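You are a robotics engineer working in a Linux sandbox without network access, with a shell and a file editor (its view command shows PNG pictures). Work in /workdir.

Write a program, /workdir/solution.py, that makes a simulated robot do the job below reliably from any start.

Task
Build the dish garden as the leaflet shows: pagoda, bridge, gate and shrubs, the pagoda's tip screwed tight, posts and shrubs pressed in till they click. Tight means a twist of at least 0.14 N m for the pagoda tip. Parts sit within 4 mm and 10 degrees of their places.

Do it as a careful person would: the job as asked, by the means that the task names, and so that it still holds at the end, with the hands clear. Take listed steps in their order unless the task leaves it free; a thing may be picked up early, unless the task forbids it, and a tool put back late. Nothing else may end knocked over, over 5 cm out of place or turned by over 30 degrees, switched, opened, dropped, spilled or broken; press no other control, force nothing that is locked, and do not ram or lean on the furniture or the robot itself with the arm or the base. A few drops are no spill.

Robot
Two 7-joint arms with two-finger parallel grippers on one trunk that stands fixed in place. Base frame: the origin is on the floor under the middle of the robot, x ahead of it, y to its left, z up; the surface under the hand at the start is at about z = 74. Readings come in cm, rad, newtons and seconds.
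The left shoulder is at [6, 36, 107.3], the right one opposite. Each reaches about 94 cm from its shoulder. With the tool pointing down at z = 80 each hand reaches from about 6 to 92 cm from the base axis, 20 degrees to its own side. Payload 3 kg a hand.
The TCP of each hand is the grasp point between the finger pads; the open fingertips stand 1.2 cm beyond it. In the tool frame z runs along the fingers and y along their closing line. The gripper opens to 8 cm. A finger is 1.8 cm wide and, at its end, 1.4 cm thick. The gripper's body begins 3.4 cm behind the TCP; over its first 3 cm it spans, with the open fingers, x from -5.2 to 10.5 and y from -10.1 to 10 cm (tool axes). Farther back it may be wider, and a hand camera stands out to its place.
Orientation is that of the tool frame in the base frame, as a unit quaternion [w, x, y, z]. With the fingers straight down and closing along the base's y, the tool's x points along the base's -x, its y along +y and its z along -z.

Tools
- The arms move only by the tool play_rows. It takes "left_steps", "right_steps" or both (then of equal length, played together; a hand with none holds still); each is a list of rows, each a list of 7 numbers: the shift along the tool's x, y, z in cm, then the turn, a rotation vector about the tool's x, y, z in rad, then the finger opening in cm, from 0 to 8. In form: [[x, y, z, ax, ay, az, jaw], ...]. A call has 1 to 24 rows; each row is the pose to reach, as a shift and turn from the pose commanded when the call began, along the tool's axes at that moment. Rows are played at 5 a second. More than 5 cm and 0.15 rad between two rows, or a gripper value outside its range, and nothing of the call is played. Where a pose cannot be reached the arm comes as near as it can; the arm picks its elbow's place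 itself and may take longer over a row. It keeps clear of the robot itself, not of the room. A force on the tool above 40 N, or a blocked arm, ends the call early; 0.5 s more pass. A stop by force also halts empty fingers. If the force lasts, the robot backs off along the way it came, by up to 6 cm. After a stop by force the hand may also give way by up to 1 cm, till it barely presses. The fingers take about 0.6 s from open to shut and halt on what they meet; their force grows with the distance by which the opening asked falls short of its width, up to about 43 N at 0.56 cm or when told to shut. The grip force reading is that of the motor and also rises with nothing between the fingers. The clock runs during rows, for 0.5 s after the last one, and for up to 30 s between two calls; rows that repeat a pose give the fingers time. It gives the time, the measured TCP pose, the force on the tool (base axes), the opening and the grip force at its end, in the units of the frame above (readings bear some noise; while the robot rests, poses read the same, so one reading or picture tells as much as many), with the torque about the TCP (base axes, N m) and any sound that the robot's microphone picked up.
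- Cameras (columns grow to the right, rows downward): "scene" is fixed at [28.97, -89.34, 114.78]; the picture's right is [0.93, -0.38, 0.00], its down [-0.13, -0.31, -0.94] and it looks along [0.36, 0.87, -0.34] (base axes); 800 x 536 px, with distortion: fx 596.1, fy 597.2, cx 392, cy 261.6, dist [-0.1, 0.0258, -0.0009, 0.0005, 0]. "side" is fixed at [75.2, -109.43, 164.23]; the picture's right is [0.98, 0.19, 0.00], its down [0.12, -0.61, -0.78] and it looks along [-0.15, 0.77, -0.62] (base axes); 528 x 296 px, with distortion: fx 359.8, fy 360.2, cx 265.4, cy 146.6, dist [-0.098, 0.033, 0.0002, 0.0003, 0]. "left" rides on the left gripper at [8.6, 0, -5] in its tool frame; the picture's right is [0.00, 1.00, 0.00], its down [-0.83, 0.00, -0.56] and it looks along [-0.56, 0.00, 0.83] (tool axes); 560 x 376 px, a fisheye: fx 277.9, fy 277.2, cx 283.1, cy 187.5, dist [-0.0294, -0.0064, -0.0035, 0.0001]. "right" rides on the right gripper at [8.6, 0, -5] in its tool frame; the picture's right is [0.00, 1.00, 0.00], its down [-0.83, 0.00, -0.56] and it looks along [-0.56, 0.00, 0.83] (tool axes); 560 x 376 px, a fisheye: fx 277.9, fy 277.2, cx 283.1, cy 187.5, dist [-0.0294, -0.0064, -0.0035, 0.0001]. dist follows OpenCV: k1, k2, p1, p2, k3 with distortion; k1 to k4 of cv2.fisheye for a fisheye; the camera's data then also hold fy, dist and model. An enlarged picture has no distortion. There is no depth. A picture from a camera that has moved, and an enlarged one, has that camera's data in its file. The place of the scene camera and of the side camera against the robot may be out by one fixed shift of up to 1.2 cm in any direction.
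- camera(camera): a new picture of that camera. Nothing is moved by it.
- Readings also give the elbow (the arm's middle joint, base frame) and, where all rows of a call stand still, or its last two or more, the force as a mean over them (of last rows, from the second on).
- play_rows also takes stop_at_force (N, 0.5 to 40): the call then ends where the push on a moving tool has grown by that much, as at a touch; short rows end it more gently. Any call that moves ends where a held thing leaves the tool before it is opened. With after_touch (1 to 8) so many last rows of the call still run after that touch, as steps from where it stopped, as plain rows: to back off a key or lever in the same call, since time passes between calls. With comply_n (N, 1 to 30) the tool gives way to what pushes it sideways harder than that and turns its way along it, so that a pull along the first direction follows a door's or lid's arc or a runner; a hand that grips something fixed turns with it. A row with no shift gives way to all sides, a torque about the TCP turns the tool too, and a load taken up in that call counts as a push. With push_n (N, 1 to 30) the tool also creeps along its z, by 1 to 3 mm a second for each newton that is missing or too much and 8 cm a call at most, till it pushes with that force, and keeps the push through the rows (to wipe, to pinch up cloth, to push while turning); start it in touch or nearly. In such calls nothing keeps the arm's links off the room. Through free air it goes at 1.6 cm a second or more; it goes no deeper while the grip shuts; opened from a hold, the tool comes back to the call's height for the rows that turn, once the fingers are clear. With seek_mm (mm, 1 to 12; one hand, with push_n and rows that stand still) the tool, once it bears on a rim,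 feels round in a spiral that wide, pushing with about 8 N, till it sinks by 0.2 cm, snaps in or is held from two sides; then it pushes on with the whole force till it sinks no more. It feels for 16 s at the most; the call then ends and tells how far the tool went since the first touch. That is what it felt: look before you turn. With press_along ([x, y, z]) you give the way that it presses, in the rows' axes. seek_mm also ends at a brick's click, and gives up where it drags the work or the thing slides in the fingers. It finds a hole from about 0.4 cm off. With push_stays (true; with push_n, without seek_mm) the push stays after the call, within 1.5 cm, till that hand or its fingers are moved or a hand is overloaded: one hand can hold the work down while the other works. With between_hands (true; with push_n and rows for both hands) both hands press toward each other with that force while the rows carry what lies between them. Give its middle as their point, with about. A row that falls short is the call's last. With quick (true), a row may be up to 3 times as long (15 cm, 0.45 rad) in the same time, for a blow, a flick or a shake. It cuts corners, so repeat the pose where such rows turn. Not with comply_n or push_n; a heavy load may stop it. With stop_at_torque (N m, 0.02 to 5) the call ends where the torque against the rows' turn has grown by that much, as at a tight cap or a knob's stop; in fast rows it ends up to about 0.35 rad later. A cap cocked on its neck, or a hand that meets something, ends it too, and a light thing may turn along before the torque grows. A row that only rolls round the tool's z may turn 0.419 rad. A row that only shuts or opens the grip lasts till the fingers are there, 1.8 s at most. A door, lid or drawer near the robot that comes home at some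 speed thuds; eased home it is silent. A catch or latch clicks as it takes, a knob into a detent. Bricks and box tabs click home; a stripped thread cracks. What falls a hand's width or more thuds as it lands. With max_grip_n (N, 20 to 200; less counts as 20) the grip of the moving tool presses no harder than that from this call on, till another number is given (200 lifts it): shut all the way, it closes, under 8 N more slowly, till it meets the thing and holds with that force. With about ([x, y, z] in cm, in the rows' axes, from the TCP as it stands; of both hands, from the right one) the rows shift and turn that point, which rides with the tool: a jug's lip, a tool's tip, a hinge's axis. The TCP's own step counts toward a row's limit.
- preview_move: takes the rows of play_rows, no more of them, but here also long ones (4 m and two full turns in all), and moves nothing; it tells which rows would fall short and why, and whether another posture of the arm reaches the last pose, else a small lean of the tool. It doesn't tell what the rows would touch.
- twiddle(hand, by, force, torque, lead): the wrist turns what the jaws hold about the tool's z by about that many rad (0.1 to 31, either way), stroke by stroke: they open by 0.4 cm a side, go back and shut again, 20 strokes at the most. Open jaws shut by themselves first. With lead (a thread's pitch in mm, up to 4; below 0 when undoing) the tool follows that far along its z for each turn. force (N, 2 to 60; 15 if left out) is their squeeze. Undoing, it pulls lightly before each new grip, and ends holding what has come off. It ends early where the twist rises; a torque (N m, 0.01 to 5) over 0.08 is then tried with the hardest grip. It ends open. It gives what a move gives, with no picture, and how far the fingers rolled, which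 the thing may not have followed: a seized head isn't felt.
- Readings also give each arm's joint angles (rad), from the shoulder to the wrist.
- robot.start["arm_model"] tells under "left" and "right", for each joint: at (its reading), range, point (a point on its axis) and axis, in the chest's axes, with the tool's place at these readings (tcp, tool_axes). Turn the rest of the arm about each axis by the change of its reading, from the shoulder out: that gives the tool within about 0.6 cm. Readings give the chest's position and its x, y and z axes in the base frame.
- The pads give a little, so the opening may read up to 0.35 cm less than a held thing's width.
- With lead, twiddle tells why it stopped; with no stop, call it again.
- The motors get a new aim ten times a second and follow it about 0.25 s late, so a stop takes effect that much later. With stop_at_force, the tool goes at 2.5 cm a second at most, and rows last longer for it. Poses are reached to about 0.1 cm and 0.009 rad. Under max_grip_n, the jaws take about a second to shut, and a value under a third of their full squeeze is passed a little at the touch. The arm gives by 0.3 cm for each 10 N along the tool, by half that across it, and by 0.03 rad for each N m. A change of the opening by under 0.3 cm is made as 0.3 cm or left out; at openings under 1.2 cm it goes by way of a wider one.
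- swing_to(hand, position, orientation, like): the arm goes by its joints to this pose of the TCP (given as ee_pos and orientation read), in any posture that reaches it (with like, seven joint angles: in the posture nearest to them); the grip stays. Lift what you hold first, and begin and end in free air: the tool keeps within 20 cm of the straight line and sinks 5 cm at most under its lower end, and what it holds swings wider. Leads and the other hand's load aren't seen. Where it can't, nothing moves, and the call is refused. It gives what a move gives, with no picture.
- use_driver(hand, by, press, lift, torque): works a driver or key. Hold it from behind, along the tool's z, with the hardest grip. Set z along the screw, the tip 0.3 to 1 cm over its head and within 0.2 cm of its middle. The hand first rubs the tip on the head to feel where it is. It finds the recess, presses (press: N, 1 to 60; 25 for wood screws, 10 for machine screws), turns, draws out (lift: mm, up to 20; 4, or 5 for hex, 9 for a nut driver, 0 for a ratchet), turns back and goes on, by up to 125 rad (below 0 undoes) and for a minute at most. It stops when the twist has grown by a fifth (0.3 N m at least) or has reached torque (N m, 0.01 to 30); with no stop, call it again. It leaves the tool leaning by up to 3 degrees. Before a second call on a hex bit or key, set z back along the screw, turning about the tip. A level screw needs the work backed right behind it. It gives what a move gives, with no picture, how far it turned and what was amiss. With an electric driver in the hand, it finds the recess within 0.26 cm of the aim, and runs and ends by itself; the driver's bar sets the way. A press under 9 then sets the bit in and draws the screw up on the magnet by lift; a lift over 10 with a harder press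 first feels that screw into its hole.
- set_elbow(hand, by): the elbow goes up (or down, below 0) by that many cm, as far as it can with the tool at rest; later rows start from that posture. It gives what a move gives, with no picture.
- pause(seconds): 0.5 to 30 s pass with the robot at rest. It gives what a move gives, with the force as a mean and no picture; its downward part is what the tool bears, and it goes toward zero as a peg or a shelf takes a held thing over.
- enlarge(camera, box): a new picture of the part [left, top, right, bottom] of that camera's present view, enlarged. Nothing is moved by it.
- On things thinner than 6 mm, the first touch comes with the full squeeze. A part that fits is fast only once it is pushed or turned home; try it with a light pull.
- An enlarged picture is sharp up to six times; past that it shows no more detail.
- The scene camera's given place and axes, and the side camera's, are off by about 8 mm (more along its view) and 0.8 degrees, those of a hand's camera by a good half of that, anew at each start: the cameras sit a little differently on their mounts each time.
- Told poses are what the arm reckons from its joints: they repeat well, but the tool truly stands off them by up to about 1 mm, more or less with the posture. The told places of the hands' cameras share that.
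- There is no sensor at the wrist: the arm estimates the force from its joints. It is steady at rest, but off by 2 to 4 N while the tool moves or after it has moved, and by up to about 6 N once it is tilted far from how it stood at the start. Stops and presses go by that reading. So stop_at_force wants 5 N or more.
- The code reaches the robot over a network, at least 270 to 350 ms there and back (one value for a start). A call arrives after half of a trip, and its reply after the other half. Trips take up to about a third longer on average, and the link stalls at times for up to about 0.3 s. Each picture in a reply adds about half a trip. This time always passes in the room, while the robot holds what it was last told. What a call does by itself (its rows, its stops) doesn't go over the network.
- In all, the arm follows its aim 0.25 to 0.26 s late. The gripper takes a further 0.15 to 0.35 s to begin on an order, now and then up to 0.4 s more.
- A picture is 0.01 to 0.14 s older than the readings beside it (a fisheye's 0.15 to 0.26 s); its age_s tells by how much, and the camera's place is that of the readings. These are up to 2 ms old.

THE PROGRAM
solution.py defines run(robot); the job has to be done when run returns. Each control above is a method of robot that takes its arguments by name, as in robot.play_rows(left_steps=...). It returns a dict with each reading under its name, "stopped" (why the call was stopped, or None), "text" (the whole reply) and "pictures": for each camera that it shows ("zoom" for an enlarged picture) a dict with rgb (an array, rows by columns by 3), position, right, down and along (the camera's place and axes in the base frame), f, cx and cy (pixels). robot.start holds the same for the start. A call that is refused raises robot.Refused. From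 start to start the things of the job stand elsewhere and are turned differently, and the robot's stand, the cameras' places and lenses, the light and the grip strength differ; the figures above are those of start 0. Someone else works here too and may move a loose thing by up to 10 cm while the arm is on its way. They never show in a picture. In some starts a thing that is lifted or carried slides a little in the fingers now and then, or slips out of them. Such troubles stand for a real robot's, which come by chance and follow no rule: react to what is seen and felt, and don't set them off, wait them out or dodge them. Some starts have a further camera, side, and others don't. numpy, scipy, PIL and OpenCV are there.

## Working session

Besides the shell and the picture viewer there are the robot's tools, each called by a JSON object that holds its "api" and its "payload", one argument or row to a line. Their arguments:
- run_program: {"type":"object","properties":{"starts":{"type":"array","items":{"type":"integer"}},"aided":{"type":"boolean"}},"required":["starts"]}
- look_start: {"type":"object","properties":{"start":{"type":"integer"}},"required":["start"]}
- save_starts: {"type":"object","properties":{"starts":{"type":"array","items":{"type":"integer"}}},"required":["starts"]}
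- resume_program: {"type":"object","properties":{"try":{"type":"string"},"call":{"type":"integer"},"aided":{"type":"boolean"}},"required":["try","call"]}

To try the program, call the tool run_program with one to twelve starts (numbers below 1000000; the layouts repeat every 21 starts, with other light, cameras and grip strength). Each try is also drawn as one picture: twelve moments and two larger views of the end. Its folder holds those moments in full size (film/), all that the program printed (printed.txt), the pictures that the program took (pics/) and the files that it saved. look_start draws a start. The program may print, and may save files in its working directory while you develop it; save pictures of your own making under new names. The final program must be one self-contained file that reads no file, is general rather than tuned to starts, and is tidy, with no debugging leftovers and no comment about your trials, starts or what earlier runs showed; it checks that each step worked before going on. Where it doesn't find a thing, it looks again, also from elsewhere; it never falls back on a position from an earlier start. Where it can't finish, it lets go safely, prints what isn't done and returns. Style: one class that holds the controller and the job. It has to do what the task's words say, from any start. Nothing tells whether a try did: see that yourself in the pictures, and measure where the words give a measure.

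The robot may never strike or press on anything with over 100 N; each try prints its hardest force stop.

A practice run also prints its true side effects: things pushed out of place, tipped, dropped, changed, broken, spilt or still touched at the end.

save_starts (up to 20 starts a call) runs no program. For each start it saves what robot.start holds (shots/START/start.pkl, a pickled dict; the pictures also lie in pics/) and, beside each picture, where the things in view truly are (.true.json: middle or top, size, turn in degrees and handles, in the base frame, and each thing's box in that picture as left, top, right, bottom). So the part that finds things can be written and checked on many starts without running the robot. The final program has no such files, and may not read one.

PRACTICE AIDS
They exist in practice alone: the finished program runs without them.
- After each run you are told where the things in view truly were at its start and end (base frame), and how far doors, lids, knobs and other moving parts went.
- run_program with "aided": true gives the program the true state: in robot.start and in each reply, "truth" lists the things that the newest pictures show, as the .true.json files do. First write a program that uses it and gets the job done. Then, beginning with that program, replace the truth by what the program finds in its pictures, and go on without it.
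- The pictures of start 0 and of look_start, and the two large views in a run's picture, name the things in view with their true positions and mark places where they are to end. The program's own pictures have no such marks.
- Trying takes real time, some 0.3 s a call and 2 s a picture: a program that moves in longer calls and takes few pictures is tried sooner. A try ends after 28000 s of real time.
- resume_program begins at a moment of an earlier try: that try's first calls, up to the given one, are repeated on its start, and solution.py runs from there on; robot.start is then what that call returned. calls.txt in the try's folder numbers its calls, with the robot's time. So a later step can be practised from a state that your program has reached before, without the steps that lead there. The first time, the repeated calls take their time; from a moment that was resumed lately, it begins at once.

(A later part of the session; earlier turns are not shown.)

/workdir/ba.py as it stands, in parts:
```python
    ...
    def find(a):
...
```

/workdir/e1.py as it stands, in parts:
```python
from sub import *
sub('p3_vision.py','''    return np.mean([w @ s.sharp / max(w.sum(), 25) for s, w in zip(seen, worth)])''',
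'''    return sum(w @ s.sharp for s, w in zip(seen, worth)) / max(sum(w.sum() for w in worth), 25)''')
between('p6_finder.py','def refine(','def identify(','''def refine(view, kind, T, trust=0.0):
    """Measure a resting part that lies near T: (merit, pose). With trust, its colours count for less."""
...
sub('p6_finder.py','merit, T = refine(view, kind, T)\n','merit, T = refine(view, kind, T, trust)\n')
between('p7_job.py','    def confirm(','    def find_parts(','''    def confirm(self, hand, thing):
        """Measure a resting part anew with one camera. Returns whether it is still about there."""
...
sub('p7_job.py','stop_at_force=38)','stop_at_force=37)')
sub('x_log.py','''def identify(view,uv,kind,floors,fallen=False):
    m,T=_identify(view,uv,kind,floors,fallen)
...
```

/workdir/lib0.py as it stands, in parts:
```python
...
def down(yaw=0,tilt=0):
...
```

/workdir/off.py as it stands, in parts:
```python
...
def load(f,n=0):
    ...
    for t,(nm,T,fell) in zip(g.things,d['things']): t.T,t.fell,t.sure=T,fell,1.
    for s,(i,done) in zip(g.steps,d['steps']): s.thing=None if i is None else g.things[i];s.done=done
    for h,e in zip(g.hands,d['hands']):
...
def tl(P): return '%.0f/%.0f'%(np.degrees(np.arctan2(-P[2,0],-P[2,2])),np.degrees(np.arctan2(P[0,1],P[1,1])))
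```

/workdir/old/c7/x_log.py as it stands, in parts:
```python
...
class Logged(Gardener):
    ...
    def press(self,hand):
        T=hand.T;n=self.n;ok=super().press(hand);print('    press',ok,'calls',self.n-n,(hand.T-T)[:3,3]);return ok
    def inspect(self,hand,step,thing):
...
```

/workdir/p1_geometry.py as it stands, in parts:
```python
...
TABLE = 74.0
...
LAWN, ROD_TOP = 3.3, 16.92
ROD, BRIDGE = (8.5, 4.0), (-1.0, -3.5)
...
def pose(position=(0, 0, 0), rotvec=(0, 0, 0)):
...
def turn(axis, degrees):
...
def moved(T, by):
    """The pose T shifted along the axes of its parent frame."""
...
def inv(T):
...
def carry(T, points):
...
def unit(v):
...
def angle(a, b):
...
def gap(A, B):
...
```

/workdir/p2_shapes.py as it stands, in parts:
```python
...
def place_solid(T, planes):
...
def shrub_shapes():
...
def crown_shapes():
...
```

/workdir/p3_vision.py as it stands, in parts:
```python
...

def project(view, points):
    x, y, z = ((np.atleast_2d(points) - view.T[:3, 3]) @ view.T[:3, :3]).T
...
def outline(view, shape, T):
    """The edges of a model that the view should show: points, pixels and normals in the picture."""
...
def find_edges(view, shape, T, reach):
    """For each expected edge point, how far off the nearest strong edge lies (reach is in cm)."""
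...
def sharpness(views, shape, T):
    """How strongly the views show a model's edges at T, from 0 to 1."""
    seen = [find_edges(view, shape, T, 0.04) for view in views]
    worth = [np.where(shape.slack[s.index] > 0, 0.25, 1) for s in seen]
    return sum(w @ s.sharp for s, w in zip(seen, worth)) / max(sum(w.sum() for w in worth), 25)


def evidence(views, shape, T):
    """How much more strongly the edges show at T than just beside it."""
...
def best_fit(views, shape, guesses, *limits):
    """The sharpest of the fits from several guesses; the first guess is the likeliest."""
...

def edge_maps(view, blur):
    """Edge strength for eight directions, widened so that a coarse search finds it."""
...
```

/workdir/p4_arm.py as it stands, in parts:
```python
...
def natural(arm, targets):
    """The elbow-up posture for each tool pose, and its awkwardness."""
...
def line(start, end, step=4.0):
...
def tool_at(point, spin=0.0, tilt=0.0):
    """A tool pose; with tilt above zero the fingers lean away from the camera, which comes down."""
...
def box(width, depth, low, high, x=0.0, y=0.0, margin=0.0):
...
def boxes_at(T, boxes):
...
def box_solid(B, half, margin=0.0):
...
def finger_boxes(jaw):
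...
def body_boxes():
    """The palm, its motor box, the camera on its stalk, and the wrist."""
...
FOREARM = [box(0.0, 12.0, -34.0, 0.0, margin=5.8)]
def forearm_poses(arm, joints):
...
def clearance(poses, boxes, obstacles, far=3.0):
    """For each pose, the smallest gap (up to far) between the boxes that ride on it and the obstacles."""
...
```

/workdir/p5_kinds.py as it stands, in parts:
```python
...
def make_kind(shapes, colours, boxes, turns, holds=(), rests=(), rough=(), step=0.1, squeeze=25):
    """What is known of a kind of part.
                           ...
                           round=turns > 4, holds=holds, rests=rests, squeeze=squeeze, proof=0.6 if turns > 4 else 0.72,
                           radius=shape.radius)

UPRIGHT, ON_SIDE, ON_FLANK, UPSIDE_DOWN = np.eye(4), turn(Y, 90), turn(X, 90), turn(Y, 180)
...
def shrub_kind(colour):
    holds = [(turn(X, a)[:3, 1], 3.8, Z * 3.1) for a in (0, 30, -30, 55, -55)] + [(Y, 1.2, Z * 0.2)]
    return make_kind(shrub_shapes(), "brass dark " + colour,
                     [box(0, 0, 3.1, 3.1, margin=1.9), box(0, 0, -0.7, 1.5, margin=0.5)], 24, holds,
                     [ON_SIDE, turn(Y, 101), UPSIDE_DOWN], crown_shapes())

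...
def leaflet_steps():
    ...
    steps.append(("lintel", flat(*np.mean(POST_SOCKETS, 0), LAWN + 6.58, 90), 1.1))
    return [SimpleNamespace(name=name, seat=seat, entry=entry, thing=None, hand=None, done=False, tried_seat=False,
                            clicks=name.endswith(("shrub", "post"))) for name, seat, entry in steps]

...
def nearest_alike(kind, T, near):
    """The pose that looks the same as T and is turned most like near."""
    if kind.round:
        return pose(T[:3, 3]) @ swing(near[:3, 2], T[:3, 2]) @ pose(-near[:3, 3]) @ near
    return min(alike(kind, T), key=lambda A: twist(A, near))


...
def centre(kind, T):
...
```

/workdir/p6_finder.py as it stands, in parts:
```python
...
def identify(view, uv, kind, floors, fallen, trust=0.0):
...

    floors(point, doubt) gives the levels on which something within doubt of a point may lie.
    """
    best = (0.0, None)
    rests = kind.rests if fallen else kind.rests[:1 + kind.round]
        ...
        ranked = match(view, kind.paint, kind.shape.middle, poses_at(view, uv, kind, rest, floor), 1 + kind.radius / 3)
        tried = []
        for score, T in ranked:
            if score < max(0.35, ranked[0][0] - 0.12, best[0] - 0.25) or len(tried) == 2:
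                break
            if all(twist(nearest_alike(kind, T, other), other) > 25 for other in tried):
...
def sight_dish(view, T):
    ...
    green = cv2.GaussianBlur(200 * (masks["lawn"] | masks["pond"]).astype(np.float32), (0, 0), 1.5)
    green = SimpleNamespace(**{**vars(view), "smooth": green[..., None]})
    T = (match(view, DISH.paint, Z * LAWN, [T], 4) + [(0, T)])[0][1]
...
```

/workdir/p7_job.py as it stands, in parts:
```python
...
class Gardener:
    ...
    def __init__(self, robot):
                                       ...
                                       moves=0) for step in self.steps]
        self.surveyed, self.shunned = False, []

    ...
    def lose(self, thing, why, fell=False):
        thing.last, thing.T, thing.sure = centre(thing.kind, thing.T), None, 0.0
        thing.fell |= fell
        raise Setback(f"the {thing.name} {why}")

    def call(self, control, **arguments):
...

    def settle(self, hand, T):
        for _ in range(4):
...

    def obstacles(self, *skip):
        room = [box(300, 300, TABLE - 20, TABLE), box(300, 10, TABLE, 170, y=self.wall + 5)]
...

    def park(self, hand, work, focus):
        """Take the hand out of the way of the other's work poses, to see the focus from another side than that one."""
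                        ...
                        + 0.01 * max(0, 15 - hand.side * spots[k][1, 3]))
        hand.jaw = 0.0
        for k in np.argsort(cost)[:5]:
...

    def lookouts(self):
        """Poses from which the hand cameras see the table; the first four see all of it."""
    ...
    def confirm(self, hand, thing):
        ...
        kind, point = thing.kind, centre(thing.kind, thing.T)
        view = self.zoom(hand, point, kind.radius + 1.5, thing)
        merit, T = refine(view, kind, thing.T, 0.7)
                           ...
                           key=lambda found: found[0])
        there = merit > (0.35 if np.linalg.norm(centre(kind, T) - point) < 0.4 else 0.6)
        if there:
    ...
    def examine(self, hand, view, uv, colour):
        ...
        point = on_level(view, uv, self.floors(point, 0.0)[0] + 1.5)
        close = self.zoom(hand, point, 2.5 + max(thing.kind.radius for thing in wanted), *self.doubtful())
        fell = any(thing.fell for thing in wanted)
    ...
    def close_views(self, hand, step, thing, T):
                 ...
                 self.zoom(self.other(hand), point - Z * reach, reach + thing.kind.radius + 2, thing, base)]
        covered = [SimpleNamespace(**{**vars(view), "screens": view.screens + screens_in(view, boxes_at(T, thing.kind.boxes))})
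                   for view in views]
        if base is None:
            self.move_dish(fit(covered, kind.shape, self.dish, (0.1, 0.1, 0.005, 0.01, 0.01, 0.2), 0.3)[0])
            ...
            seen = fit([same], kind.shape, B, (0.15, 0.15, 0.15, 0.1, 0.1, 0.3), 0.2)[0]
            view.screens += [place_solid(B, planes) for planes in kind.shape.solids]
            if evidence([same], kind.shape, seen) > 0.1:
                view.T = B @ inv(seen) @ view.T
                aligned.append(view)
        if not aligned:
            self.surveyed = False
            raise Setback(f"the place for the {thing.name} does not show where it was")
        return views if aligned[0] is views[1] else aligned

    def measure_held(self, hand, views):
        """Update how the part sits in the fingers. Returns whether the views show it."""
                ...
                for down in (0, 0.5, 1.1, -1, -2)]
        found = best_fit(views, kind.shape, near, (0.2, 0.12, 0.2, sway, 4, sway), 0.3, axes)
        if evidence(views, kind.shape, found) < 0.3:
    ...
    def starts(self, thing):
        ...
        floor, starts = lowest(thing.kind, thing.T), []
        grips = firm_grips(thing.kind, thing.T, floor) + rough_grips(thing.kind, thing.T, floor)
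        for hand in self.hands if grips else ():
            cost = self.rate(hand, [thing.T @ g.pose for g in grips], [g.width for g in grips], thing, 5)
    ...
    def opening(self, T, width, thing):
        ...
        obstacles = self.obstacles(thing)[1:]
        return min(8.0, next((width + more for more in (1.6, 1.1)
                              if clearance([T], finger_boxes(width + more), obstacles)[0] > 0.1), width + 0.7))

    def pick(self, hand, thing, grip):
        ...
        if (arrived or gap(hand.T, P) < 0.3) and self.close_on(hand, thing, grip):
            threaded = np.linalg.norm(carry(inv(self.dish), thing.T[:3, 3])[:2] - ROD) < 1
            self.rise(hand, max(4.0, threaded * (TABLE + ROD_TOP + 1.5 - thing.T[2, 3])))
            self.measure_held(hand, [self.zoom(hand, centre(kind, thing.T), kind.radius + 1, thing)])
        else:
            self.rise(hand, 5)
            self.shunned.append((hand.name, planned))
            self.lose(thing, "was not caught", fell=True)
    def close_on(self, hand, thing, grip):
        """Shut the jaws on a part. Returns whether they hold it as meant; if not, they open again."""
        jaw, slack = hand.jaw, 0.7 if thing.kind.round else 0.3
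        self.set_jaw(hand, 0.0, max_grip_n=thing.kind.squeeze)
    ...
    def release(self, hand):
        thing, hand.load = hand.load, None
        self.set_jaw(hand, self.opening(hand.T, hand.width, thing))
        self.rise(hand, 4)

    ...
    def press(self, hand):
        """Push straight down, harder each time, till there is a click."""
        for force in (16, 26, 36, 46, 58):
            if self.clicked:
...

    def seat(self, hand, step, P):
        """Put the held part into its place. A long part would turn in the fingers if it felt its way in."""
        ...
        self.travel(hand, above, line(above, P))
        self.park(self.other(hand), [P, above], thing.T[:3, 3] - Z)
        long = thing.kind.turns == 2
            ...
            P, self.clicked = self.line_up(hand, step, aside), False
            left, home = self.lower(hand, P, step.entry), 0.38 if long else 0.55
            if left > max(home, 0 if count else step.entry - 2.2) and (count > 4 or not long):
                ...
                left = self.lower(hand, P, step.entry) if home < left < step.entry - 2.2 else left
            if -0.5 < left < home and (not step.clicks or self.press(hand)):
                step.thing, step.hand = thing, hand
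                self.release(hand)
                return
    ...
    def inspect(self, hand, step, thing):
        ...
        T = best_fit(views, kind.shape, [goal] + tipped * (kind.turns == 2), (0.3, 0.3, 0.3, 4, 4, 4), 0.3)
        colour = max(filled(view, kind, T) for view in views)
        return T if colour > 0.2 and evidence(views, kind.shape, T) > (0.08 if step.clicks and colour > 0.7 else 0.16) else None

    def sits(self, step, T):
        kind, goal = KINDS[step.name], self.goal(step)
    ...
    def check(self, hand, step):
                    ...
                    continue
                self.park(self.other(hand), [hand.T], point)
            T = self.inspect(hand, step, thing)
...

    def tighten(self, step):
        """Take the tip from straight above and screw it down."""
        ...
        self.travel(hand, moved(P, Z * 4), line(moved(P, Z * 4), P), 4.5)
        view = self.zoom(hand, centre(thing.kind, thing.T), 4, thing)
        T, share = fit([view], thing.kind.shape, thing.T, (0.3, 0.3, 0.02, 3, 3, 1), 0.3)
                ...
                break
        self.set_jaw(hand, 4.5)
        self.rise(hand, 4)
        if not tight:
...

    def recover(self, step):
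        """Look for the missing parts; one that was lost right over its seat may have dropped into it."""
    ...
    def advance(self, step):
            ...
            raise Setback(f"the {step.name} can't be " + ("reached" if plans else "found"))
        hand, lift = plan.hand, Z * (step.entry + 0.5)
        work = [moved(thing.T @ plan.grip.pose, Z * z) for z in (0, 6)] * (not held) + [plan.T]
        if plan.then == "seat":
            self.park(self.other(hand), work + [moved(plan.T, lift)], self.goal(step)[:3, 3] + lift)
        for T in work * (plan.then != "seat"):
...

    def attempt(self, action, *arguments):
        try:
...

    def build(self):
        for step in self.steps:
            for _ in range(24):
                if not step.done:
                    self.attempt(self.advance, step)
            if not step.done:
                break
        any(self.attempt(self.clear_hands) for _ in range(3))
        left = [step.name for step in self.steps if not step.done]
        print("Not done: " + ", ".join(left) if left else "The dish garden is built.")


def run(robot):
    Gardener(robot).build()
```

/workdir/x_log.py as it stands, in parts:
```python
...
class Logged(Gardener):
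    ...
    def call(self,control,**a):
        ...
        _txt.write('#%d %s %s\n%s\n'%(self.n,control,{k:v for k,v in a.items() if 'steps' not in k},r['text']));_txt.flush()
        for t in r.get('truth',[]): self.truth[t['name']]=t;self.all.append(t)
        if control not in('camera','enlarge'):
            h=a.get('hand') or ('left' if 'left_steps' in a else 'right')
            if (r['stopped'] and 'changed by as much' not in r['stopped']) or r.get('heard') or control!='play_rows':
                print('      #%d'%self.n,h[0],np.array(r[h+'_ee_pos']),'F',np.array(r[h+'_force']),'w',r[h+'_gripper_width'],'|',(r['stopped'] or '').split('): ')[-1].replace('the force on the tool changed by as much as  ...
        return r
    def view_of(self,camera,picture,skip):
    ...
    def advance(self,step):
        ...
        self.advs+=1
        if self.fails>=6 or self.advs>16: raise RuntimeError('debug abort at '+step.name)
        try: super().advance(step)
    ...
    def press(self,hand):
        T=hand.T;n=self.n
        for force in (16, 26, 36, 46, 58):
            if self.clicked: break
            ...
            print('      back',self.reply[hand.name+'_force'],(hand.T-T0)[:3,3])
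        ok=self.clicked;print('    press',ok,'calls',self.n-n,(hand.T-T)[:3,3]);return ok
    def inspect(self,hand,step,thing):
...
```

View /workdir/v/a.png

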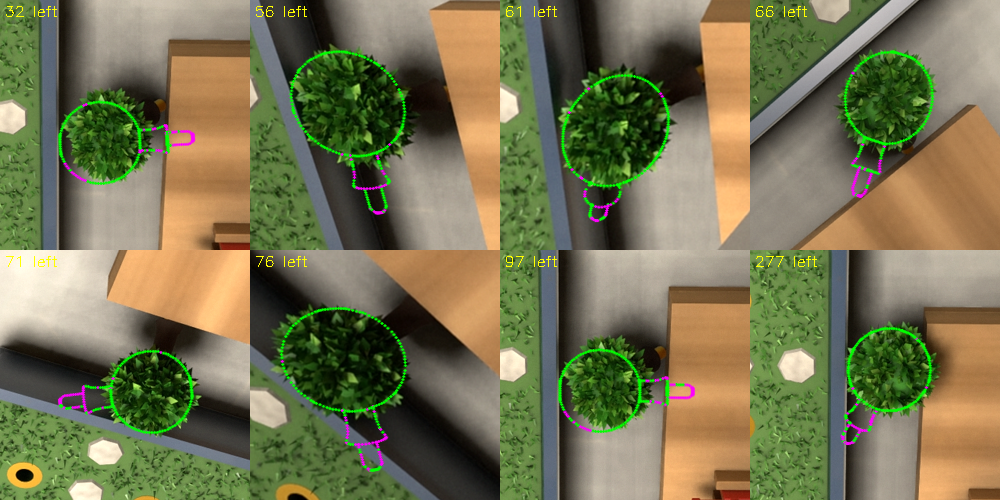

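```bash
cd /workdir && cat > e2.py <<'E'
from sub import *
J='p7_job.py'
# vision
sub('p3_vision.py','''    """How strongly the views show a model's edges at T, from 0 to 1."""
    seen = [find_edges(view, shape, T, 0.04) for view in views]
    worth = [np.where(shape.slack[s.index] > 0, 0.25, 1) for s in seen]
    return sum(w @ s.sharp for s, w in zip(seen, worth)) / max(sum(w.sum() for w in worth), 25)
''','''    """How strongly the views show a model's crisp edges at T, from 0 to 1."""
    seen = [find_edges(view, shape, T, 0.04) for view in views]
    sharp = np.concatenate([s.sharp[shape.slack[s.index] == 0] for s in seen])
    return sharp.sum() / max(len(sharp), 25)
''')
sub('p3_vision.py','def edge_maps(','''def insight(view, shape, T):
    """What a view could tell of a model's shift and turn, as a matrix of weights."""
    seen = outline(view, shape, T)
    toward = seen.points - view.T[:3, 3]
    normal = unit(np.cross(shape.along[seen.index] @ T[:3, :3].T, toward))
    worth = np.where(seen.rim, 85, 40) * (shape.slack[seen.index] == 0) / np.linalg.norm(toward, axis=1)
    J = np.c_[normal, np.cross(seen.points - T[:3, 3], normal)] * worth[:, None]
    return J.T @ J


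def edge_maps(''')
sub('p3_vision.py','def project(view, points):','''def altered(view, **changes):
    return SimpleNamespace(**{**vars(view), **changes})


def project(view, points):''')
sub('p6_finder.py','green = SimpleNamespace(**{**vars(view), "smooth": green[..., None]})','green = altered(view, smooth=green[..., None])')
sub('p6_finder.py','''        tried = []
''','''        tried = []
        if ranked and kind.leafy and floor in floors(centre(kind, ranked[0][1]), 0.0):
            best = max(best, (0.48 * filled(view, kind, ranked[0][1]), ranked[0][1]), key=lambda b: b[0])
''')
sub('p6_finder.py','''    floors(point, doubt) gives the levels on which something within doubt of a point may lie.
''','''    floors(point, doubt) gives the levels on which something within doubt of a point may lie.
    A shrub's crown alone makes a doubtful find.
''')
sub('p5_kinds.py','radius=shape.radius)','radius=shape.radius, leafy=bool(rough))')
sub('p5_kinds.py','''thing=None, hand=None, done=False, tried_seat=False,
                            clicks=name.endswith(("shrub", "post")))''','''thing=None, hand=None, done=False, tries=0,
                            tried_seat=False, clicks=name.endswith(("shrub", "post")), clicked=False)''')
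sub('p5_kinds.py','''    holds = [(turn(X, a)[:3, 1], 3.8, Z * 3.1) for a in (0, 30, -30, 55, -55)] + [(Y, 1.2, Z * 0.2)]
    return make_kind(shrub_shapes(), "brass dark " + colour,
                     [box(0, 0, 3.1, 3.1, margin=1.9), box(0, 0, -0.7, 1.5, margin=0.5)], 24, holds,
                     [ON_SIDE, turn(Y, 101), UPSIDE_DOWN], crown_shapes())''','''    holds = [(Y, 4.0, Z * 3.1), (Y, 1.2, Z * 0.2), *((turn(X, a)[:3, 1], 4.0, Z * 3.1) for a in (30, -30))]
    return make_kind(shrub_shapes(), "brass dark " + colour,
                     [box(0, 0, 3.1, 3.1, margin=1.9), box(0, 0, -0.7, 1.5, margin=0.5)], 24, holds,
                     [ON_SIDE, turn(Y, 101), turn(Y, 112), UPSIDE_DOWN], crown_shapes())''')
# job
sub(J,'self.surveyed, self.shunned = False, []','self.surveyed, self.searched, self.shunned = False, False, []')
sub(J,'''        thing.fell |= fell
''','''        thing.fell |= fell
        self.searched = False
''')
sub(J,'''    def settle(self''','''    def back_off(self, hand):
        """Rise till the fingers, at any opening, or the part in them are clear of everything."""
        boxes = boxes_at(hand.grasp, hand.load.kind.boxes) if hand.load else [box(1.8, 11, -3.5, 1.2)]
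        lifts = np.arange(4.0, 18.0)
        room = clearance([moved(hand.T, Z * z) for z in lifts], boxes, self.obstacles(hand.load))
        self.rise(hand, lifts[np.argmax(room > 0.6)])

    def settle(self''')
sub(J,'''            threaded = np.linalg.norm(carry(inv(self.dish), thing.T[:3, 3])[:2] - ROD) < 1
            self.rise(hand, max(4.0, threaded * (TABLE + ROD_TOP + 1.5 - thing.T[2, 3])))
''','''            self.back_off(hand)
''')
sub(J,'''            self.rise(hand, 5)
            self.shunned''','''            self.back_off(hand)
            self.shunned''')
sub(J,'''hand.width, thing))
        self.rise(hand, 4)''','''hand.width, thing))
        self.back_off(hand)''')
sub(J,'''        self.set_jaw(hand, 4.5)
        self.rise(hand, 4)''','''        self.set_jaw(hand, 4.5)
        self.back_off(hand)''')
between(J,'    def park(','        hand.jaw = 0.0','''    def park(self, hand, work, kind, T):
        """Take the hand out of the way of the other's work poses, to where it best adds to that one's view of a part at T."""
        other, focus = self.other(hand), T[:3, 3] - Z
        busy = [self.arm_boxes(other, P) for P in work]
        spots = [hand.T] + [self.aimed(hand, focus, hand.side * spin, tilt, distance) for spin in range(-140, 61, 20)
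                            for tilt in (8, 30) for distance in (30, 40, 52)]
        joints, posture = natural(hand.arm, spots)
        obstacles = sum(busy, self.obstacles(other.load))
        room = np.minimum(clearance(spots, body_boxes() + finger_boxes(0), obstacles, 6),
                          clearance(forearm_poses(hand.arm, joints), FOREARM, obstacles, 6))
        cost = np.where(room > 2, (6 - room) / 4 + posture / 3, np.inf)
        solids = [box_solid(*b) for b in self.thing_boxes(*self.parts_at(kind, T), other.load) + busy[-1]]
        known = np.diag(np.repeat([16, 130], 3)) + insight(altered(other.lens, T=work[-1] @ other.mount, screens=solids),
                                                           kind.shape, T)
        for k in np.flatnonzero(np.isfinite(cost)):
            eye = spots[k] @ hand.mount
            doubt = np.diag(inv(known + insight(altered(hand.lens, T=eye, screens=solids), kind.shape, T)))
            cost[k] += (12 * np.sqrt(doubt @ [1, 1, 0.3, 4, 4, 0]) + 3 * (angle(focus - eye[:3, 3], eye[:3, 2]) > 20)
                        + 0.25 * (k > 0) + 0.01 * max(0, 15 - hand.side * spots[k][1, 3]))
''')
sub(J,'''    def obstacles(self''','''    def parts_at(self, kind, T):
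        return [thing for thing in self.things if thing.kind is kind and thing.T is not None and gap(thing.T, T) < 1]

    def obstacles(self''')
sub(J,'self.park(self.other(hand), [P, above], thing.T[:3, 3] - Z)','self.park(self.other(hand), [P, above], thing.kind, thing.T)')
sub(J,'self.park(self.other(hand), [hand.T], point)','self.park(self.other(hand), [hand.T], thing.kind, self.goal(step))')
sub(J,'''        hand, lift = plan.hand, Z * (step.entry + 0.5)''','''        hand, lift = plan.hand, Z * (step.entry + 1.5)''')
sub(J,'self.park(self.other(hand), work + [moved(plan.T, lift)], self.goal(step)[:3, 3] + lift)',
      'self.park(self.other(hand), work + [moved(plan.T, lift)], thing.kind, moved(self.goal(step), lift))')
sub(J,'''    def lookouts(self):''','''    def close_up(self, hand, point, radius, *skip):
        """An enlarged view in which the dish, the rack and the leaflet hide things too."""
        view = self.zoom(hand, point, radius, *skip)
        view.screens += screens_in(view, [b for kind, T in self.fixtures() for b in boxes_at(T, kind.boxes)])
        return view

    def lookouts(self):''')
sub(J,'view = self.zoom(hand, point, kind.radius + 1.5, thing)','view = self.close_up(hand, point, kind.radius + 1.5, thing)')
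sub(J,'close = self.zoom(hand, point, 2.5','close = self.close_up(hand, point, 2.5')
sub(J,'- point) < 0.4 else 0.6)','- point) < 0.7 else 0.6)')
between(J,'        covered = [SimpleNamespace','        if base is None:','''        covered = [altered(view, screens=view.screens + screens_in(view, boxes_at(T, thing.kind.boxes))) for view in views]
''')
between(J,'            view.screens += [place_solid(B, planes)','        return views if aligned','''            view.screens += [place_solid(B, planes) for planes in kind.shape.solids]
            view.screens += [box_solid(*box(300, 300, TABLE, TABLE + LAWN - 0.2))]
            if evidence([same], kind.shape, seen) > (0.2 if base else 0.1):
                view.T = B @ inv(seen) @ view.T
                aligned.append(view)
        if not aligned:
            self.surveyed = base is not None
            self.review()
            raise Setback(f"the place for the {thing.name} does not show where it was")
''')
sub(J,'''        found = best_fit(views, kind.shape, near,''','''        if kind.round:
            slid += [pose(hand.T[:3, 3], T[:3, :3] @ np.radians([a, b, 0])) @ pose(-hand.T[:3, 3]) @ T
                     for a, b in itertools.product(range(-24, 25, 8), repeat=2)]
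        found = best_fit(views, kind.shape, near,''')
sub(J,'''        grips = firm_grips(thing.kind, thing.T, floor) + rough_grips(thing.kind, thing.T, floor)
''','''        grips = rough_grips(thing.kind, thing.T, floor)
        grips += firm_grips(thing.kind, thing.T, floor) if thing.sure > 0.5 or not thing.kind.leafy else []
''')
sub(J,'for more in (1.6, 1.1)\n','for more in (2.0, 1.5, 1.1)\n')
sub(J,'0.7 if thing.kind.round else 0.3','0.9 if thing.kind.leafy else 0.3')
sub(J,'for force in (16, 26, 36, 46, 58):','for force in (30, 45, 60, 74, 88):')
between(J,'        """Push straight down, harder','    def seat(','''        """Push straight down, harder each time, till there is a click. The arm gives more along the tool than across."""
        for depth in (0.45, 0.68, 0.9, 1.1, 1.3):
            if self.clicked:
                break
            give = -depth * (Z + hand.T[2, 2] * hand.T[:3, 2])
            ramp = np.r_[np.linspace(0.2, 1, 11), 1, 1, 1, 0.7, 0.35, 0, 0]
            self.play(hand, [moved(hand.T, give * share) for share in ramp], stop_at_force=37)
        return self.clicked

''')
sub(J,'self.lower(hand, P, step.entry), 0.38 if long else 0.55','self.lower(hand, P, step.entry), step.entry / 2 if long else 0.55')
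sub(J,'''            if -0.5 < left < home and (not step.clicks or self.press(hand)):
                step.thing, step.hand = thing, hand
''','''            if -0.5 < left < home:
                step.clicked = step.clicks and self.press(hand)
                step.thing, step.hand = thing, hand
''')
between(J,'        colour = max(filled(view, kind, T)','    def sits(','''        if max(filled(view, kind, T) for view in views) > 0.2 and evidence(views, kind.shape, T) > 0.16:
            return T
        return goal if step.clicked and min(filled(view, kind, goal) for view in views) > 0.7 else None

''')
between(J,'    def tighten(','        view = self.zoom(hand, centre(thing.kind, thing.T), 4','''    def reach_down(self, thing, height, jaw):
        """Bring the better hand straight over a seated part. Returns it and the tool pose at that height on the part."""
        spins = [tool_at(carry(thing.T, Z * height), spin) for spin in range(-90, 91, 15)]
        costs = {hand.name: ndimage.maximum_filter1d(self.rate(hand, spins, jaw, thing, 4), 5) for hand in self.hands}
        hand = min(self.hands, key=lambda h: costs[h.name].min())
        P = spins[costs[hand.name].argmin()]
        self.park(self.other(hand), [P, moved(P, Z * 4)], thing.kind, thing.T)
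        self.travel(hand, moved(P, Z * 4), line(moved(P, Z * 4), P), jaw)
        return hand, P

    def push_home(self, step):
        """Press a part that stands in its socket from above, with shut fingers."""
        hand, P = self.reach_down(step.thing, step.thing.kind.hull[:, 2].max() + 1.2, 0.0)
        self.settle(hand, moved(P, Z * 2))
        self.clicked = False
        self.lower(hand, P, 1.5)
        step.clicked = self.press(hand)
        self.back_off(hand)
        return hand

    def tighten(self, step):
        """Take the tip from straight above and screw it down."""
        thing = step.thing
        hand, P = self.reach_down(thing, 1.4, 4.5)
''')
between(J,'    def recover(','    def attempt(','''    def review(self):
        """Have the bridge looked at again: it only lies in its place, and a jolt can lift it."""
        for step in self.steps:
            step.done &= step.name not in ("deck", "railing")

    def recover(self, step):
        """Look for the missing parts; one that was lost right over its seat may have dropped into it."""
        goal = self.goal(step)
        for thing in self.loose(step.name):
            if thing.T is None and thing.last is not None and np.linalg.norm((thing.last - goal[:3, 3])[:2]) < 1.5:
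                if not step.tried_seat:
                    step.thing, step.hand, step.tried_seat, thing.T = thing, self.hands[int(goal[1, 3] < 0)], True, goal
                    return
        self.find_parts()
        self.searched = True

    def finish(self, step):
        """Make sure that a part sits, and make it fast if it is to be."""
        self.check(step.hand, step)
        if step.name == "tip":
            self.check(self.tighten(step), step)
        for _ in range(2):
            if step.clicks and not step.clicked:
                self.check(self.push_home(step), step)
        step.done = True
        if step.clicks and all(other.done for other in self.steps if other.clicks):
            self.review()

    def advance(self, step):
        """One more move toward the end of a step."""
        held = [hand.load for hand in self.hands if hand.load]
        if not self.surveyed:
            return self.survey()
        if step.thing:
            return self.finish(step)
        if held and held[0].name != step.name:
            return self.put_down()
        if not held and not (self.searched and any(thing.T is not None for thing in self.loose(step.name))):
            self.recover(step)
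            if step.thing:
                return
        things = held or [thing for thing in self.loose(step.name) if thing.T is not None]
        plans = [(self.plan(thing, step), thing) for thing in things]
        plan, thing = min(plans, key=lambda p: p[0].cost, default=(None, None))
        if plan is None or not np.isfinite(plan.cost):
            self.surveyed = bool(plans)
            raise Setback(f"the {step.name} can't be " + ("reached" if plans else "found"))
        hand, lift = plan.hand, Z * (step.entry + 1.5)
        work = [moved(thing.T @ plan.grip.pose, Z * z) for z in (0, 6)] * (not held) + [plan.T]
        if plan.then == "seat":
            self.park(self.other(hand), work + [moved(plan.T, lift)], thing.kind, moved(self.goal(step), lift))
        for T in work * (plan.then != "seat"):
            self.make_room(hand, T)
        if not held:
            self.pick(hand, thing, plan.grip)
        elif plan.then == "seat":
            self.seat(hand, step, plan.T)
        elif plan.then == "rest":
            self.lay_down(hand, plan.T)
        else:
            self.hand_over(hand, plan.T, plan.take)

    def put_down(self):
        """Lay whatever is held on a free spot of the table."""
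        for hand in self.hands:
            if hand.load:
                step = next(step for step in self.steps if step.name == hand.load.name)
                plans = self.plan_rest(hand.load, step, *self.starts(hand.load)[0])
                self.lay_down(hand, min(plans, key=lambda plan: plan.cost).T)

    def clear_hands(self):
        self.put_down()
        for hand in self.hands:
            self.withdraw(hand)

''')
between(J,'    def build(','def run(','''    def build(self):
        while (step := next((step for step in self.steps if not step.done), None)) and step.tries < 30:
            step.tries += 1
            self.attempt(self.advance, step)
        any(self.attempt(self.clear_hands) for _ in range(3))
        left = [step.name if not step.done else f"the click of a {step.name}" for step in self.steps
                if not step.done or step.clicks > step.clicked]
        print("Not done: " + ", ".join(left) if left else "The dish garden is built.")


''')
# debug
between('x_log.py',"        T=hand.T;n=self.n\n        for force","print('    press'","        T=hand.T;n=self.n;ok=super().press(hand);")
sub('x_log.py',"for t in r.get('truth',[]): self.truth[t['name']]=t;self.all.append(t)","""for t in r.get('truth',[]):
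            c=np.array(t['centre']);L=self.truth.setdefault(t['name'],[])
            if any(h.load and h.load.name.split()[-1]==t['name'].split()[-1] and np.linalg.norm(centre(h.load.kind,h.load.T)-c)<3 for h in self.hands): continue
            if not any(np.linalg.norm(c-o)<.19 for o in L):
                if self.n>25: print('    TRUTH #%d'%self.n,t['name'],c,t['yaw'],t['tilt'])
                L.append(c)""")
sub('x_log.py',"if self.fails>=6 or self.advs>16","if self.fails>=5 or self.advs>16")
sub('off.py',"s.done=done","s.done=done;s.clicked=done")
E
python3 e2.py && cat > t19.py <<'E'
from off import *
class Fake(Gardener):
    def play(self,hand,poses,*a,**k):
        if len(poses): hand.T=poses[-1];hand.joints=natural(hand.arm,[hand.T])[0][0]
        return True
for f in sys.argv[1:]:
    r,n=f.split('@');f=[x for x in sorted(glob.glob('runs/%s/s*_adv.pk'%r)) if int(x.split('/s')[-1][:4])<=int(n)][-1]
    g=load(f);g.__class__=Fake;s=next(s for s in g.steps if not s.done);h=next(h for h in g.hands if h.load);t=h.load;p=g.plan(t,s);o=g.other(h)
    above=moved(p.T,Z*(s.entry+1.5));h.T=above;h.joints=natural(h.arm,[above])[0][0];t.T=above@h.grasp;old=o.T;t0=time.time();g.park(o,[p.T,above],t.kind,t.T)
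    d=lambda T:unit(t.T[:3,3]-(T@o.mount)[:3,3])
    print(t.name,h.name,tl(p.T),'own',unit(t.T[:3,3]-(above@h.mount)[:3,3]),'old',d(old),'new',d(o.T),o.T[:3,3],tl(o.T),'%.1fs'%(time.time()-t0))
E
python3 t19.py 036_start10@255 036_start9@274 036_start9@295 036_start9@451 036_start9@359 036_start9@522 036_start9@581 035_start1@164 036_start10@236
```

```text
Traceback (most recent call last):
  File "/workdir/t19.py", line 9, in <module>
    above=moved(p.T,Z*(s.entry+1.5));h.T=above;h.joints=natural(h.arm,[above])[0][0];t.T=above@h.grasp;old=o.T;t0=time.time();g.park(o,[p.T,above],t.kind,t.T)
                                                                                                                              ~~~~~~^^^^^^^^^^^^^^^^^^^^^^^^^^
  File "/workdir/p7_job.py", line 252, in park
    cost[k] += (12 * np.sqrt(doubt @ [1, 1, 0.3, 4, 4, 0]) + 3 * (angle(focus - eye[:3, 3], eye[:3, 2]) > 20)
                             ~~~~~~^~~~~~~~~~~~~~~~~~~~~~
ValueError: matmul: Input operand 1 has a mismatch in its core dimension 0, with gufunc signature (n?,k),(k,m?)->(n?,m?) (size 6 is different from 4)
```

```bash
cd /workdir && sed -i 's/doubt = np.diag(inv(known/doubt = np.diag(np.linalg.inv(known/' p7_job.py && python3 t19.py 036_start10@255 036_start9@274 036_start9@295 036_start9@451 036_start9@359 036_start9@522 036_start9@581 035_start1@164 036_start10@236 | sed 's/  */ /g'
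```

```text
railing left -27/-89 own [ 0.001 0.428 -0.904] old [-0.117 0.918 -0.378] new [-0.117 0.918 -0.378] [ 73.26 -25.46 94.81] 30/-100 0.1s
railing left -13/-85 own [ 0.049 0.592 -0.804] old [-0.119 0.918 -0.379] new [-0.119 0.918 -0.379] [ 71.62 -20.73 94.87] 30/-100 0.1s
railing left -15/-85 own [ 0.048 0.45 -0.892] old [ 0.853 0.311 -0.418] new [-0.16 0.899 -0.408] [ 68.631 -13.591 93.126] 30/-100 0.2s
green shrub left 25/-143 own [-0.808 0.586 -0.057] old [-0.721 0.517 -0.461] new [ 0.521 0.439 -0.732] [ 19.747 -9.644 112.262] 8/-40 0.1s
green shrub left 28/-151 own [-0.874 0.486 -0.028] old [-0.669 0.609 -0.426] new [ 0.521 0.439 -0.732] [ 16.747 2.356 112.262] 8/-40 0.1s
post left 0/155 own [-0.601 -0.268 -0.753] old [-0.118 0.673 -0.73 ] new [ 0.157 0.896 -0.415] [ 66.864 -13.705 96.231] 30/-80 0.1s
lintel left -1/-175 own [-0.793 0.063 -0.605] old [-0.108 0.945 -0.31 ] new [-0.108 0.945 -0.31 ] [ 71.7 -24. 101.41] 30/-100 0.1s
medium roof right -48/-91 own [-0.013 0.163 -0.986] old [ 0.696 -0.584 -0.417] new [ 0.696 -0.584 -0.417] [ 44.78 12.42 113.98] 30/40 0.1s
deck left -15/91 own [-0.013 -0.626 -0.78 ] old [-0.159 0.897 -0.412] new [-0.159 0.897 -0.412] [ 73.27 -25.46 94.81] 30/-100 0.1s
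```

```bash
cd /workdir && cat > t20.py <<'E'
from off import *
r,n=sys.argv[1].split('@');f=[x for x in sorted(glob.glob('runs/%s/s*_adv.pk'%r)) if int(x.split('/s')[-1][:4])<=int(n)][-1]
self=g=load(f);s=next(s for s in g.steps if not s.done);h=next(h for h in g.hands if h.load);t=h.load;p=g.plan(t,s);hand=g.other(h)
above=moved(p.T,Z*(s.entry+1.5));h.T=above;T=t.T=above@h.grasp;work=[p.T,above];kind=t.kind
other, focus = self.other(hand), T[:3, 3] - Z
busy = [self.arm_boxes(other, P) for P in work]
O=[(spin,tilt,d) for spin in range(-140, 61, 20) for tilt in (8, 30) for d in (30, 40, 52)]
spots = [self.aimed(hand, focus, hand.side * a, b, c) for a,b,c in O]
joints, posture = natural(hand.arm, spots)
obstacles = sum(busy, self.obstacles(other.load))
room = np.minimum(clearance(spots, body_boxes() + finger_boxes(0), obstacles, 6),clearance(forearm_poses(hand.arm, joints), FOREARM, obstacles, 6))
solids = [box_solid(*b) for b in self.thing_boxes(other.load) + busy[-1]]
known = np.diag(np.repeat([16, 130], 3)) + insight(altered(other.lens, T=work[-1] @ other.mount, screens=solids),kind.shape, T)
print('alone',np.sqrt(np.diag(np.linalg.inv(known))))
for k,o in enumerate(O):
    if room[k]>2 and np.isfinite(posture[k]) and o[2]==40:
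        doubt = np.diag(np.linalg.inv(known + insight(altered(hand.lens, T=spots[k] @ hand.mount, screens=solids), kind.shape, T)))
        print(o,'room %.1f post %.1f'%(room[k],posture[k]),np.sqrt(doubt)[:5],'%.2f'%(12*np.sqrt(doubt @ [1, 1, 0.3, 4, 4, 0])))
E
python3 t20.py 036_start10@255
```

```text
alone [0.119 0.115 0.207 0.034 0.03  0.011]
(-120, 8, 40) room 6.0 post 0.0 [0.1   0.095 0.11  0.03  0.024] 2.03
(-100, 8, 40) room 6.0 post 0.0 [0.063 0.101 0.14  0.031 0.016] 1.89
(-100, 30, 40) room 6.0 post 0.1 [0.057 0.09  0.097 0.028 0.015] 1.62
(-80, 8, 40) room 6.0 post 0.0 [0.063 0.101 0.144 0.031 0.016] 1.91
(-80, 30, 40) room 6.0 post 0.2 [0.056 0.092 0.103 0.029 0.015] 1.65
(-60, 8, 40) room 6.0 post 0.0 [0.072 0.086 0.096 0.027 0.018] 1.68
(-60, 30, 40) room 6.0 post 0.4 [0.072 0.072 0.062 0.022 0.018] 1.45
(-40, 8, 40) room 5.2 post 0.0 [0.084 0.076 0.082 0.025 0.021] 1.66
(-40, 30, 40) room 6.0 post 2.9 [0.081 0.054 0.048 0.016 0.021] 1.37
(-20, 30, 40) room 6.0 post 2.8 [0.096 0.043 0.042 0.013 0.025] 1.45
(0, 30, 40) room 5.4 post 0.4 [0.108 0.053 0.05  0.017 0.027] 1.67
```

```bash
cd /workdir && ls && wc -l p[0-9]_*.py x_*.py && ls runs | tail -12
```

```text
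ba.py
ba2.py
build.py
dev.py
dishviews.pkl
e1.py
e2.py
eye0.pkl
lg.sh
lib0.py
m1.py
m2.py
m3.py
m4.py
mont.py
off.py
old
ortho.py
p1_geometry.py
p2_shapes.py
p3_vision.py
p4_arm.py
p5_kinds.py
p6_finder.py
p7_job.py
pics
pr.sh
runs
shots
sk.py
solution.py
start0
sub.py
t1.py
t10.py
t11.py
t12.py
t13.py
t14.py
t15.py
t16.py
t17.py
t18.py
t19.py
t2.py
t20.py
t3.py
t4.py
t5.py
t6.py
t7.py
t8.py
t9.py
t_clear.py
tr.py
tx.sh
v
why.py
x_a.py
x_b.py
x_const.py
x_core.py
x_g.py
x_h.py
x_kin.py
x_log.py
x_survey.py
zk.py
   103 p1_geometry.py
   155 p2_shapes.py
   233 p3_vision.py
   169 p4_arm.py
   196 p5_kinds.py
   229 p6_finder.py
   896 p7_job.py
    37 x_a.py
    23 x_b.py
     3 x_const.py
    59 x_core.py
   156 x_g.py
    28 x_h.py
    24 x_kin.py
   107 x_log.py
    11 x_survey.py
  2429 total
035_start3
035_start4
035_start5
035_start7
036_start0
036_start1
036_start10
036_start12
036_start2
036_start5
036_start8
036_start9
```

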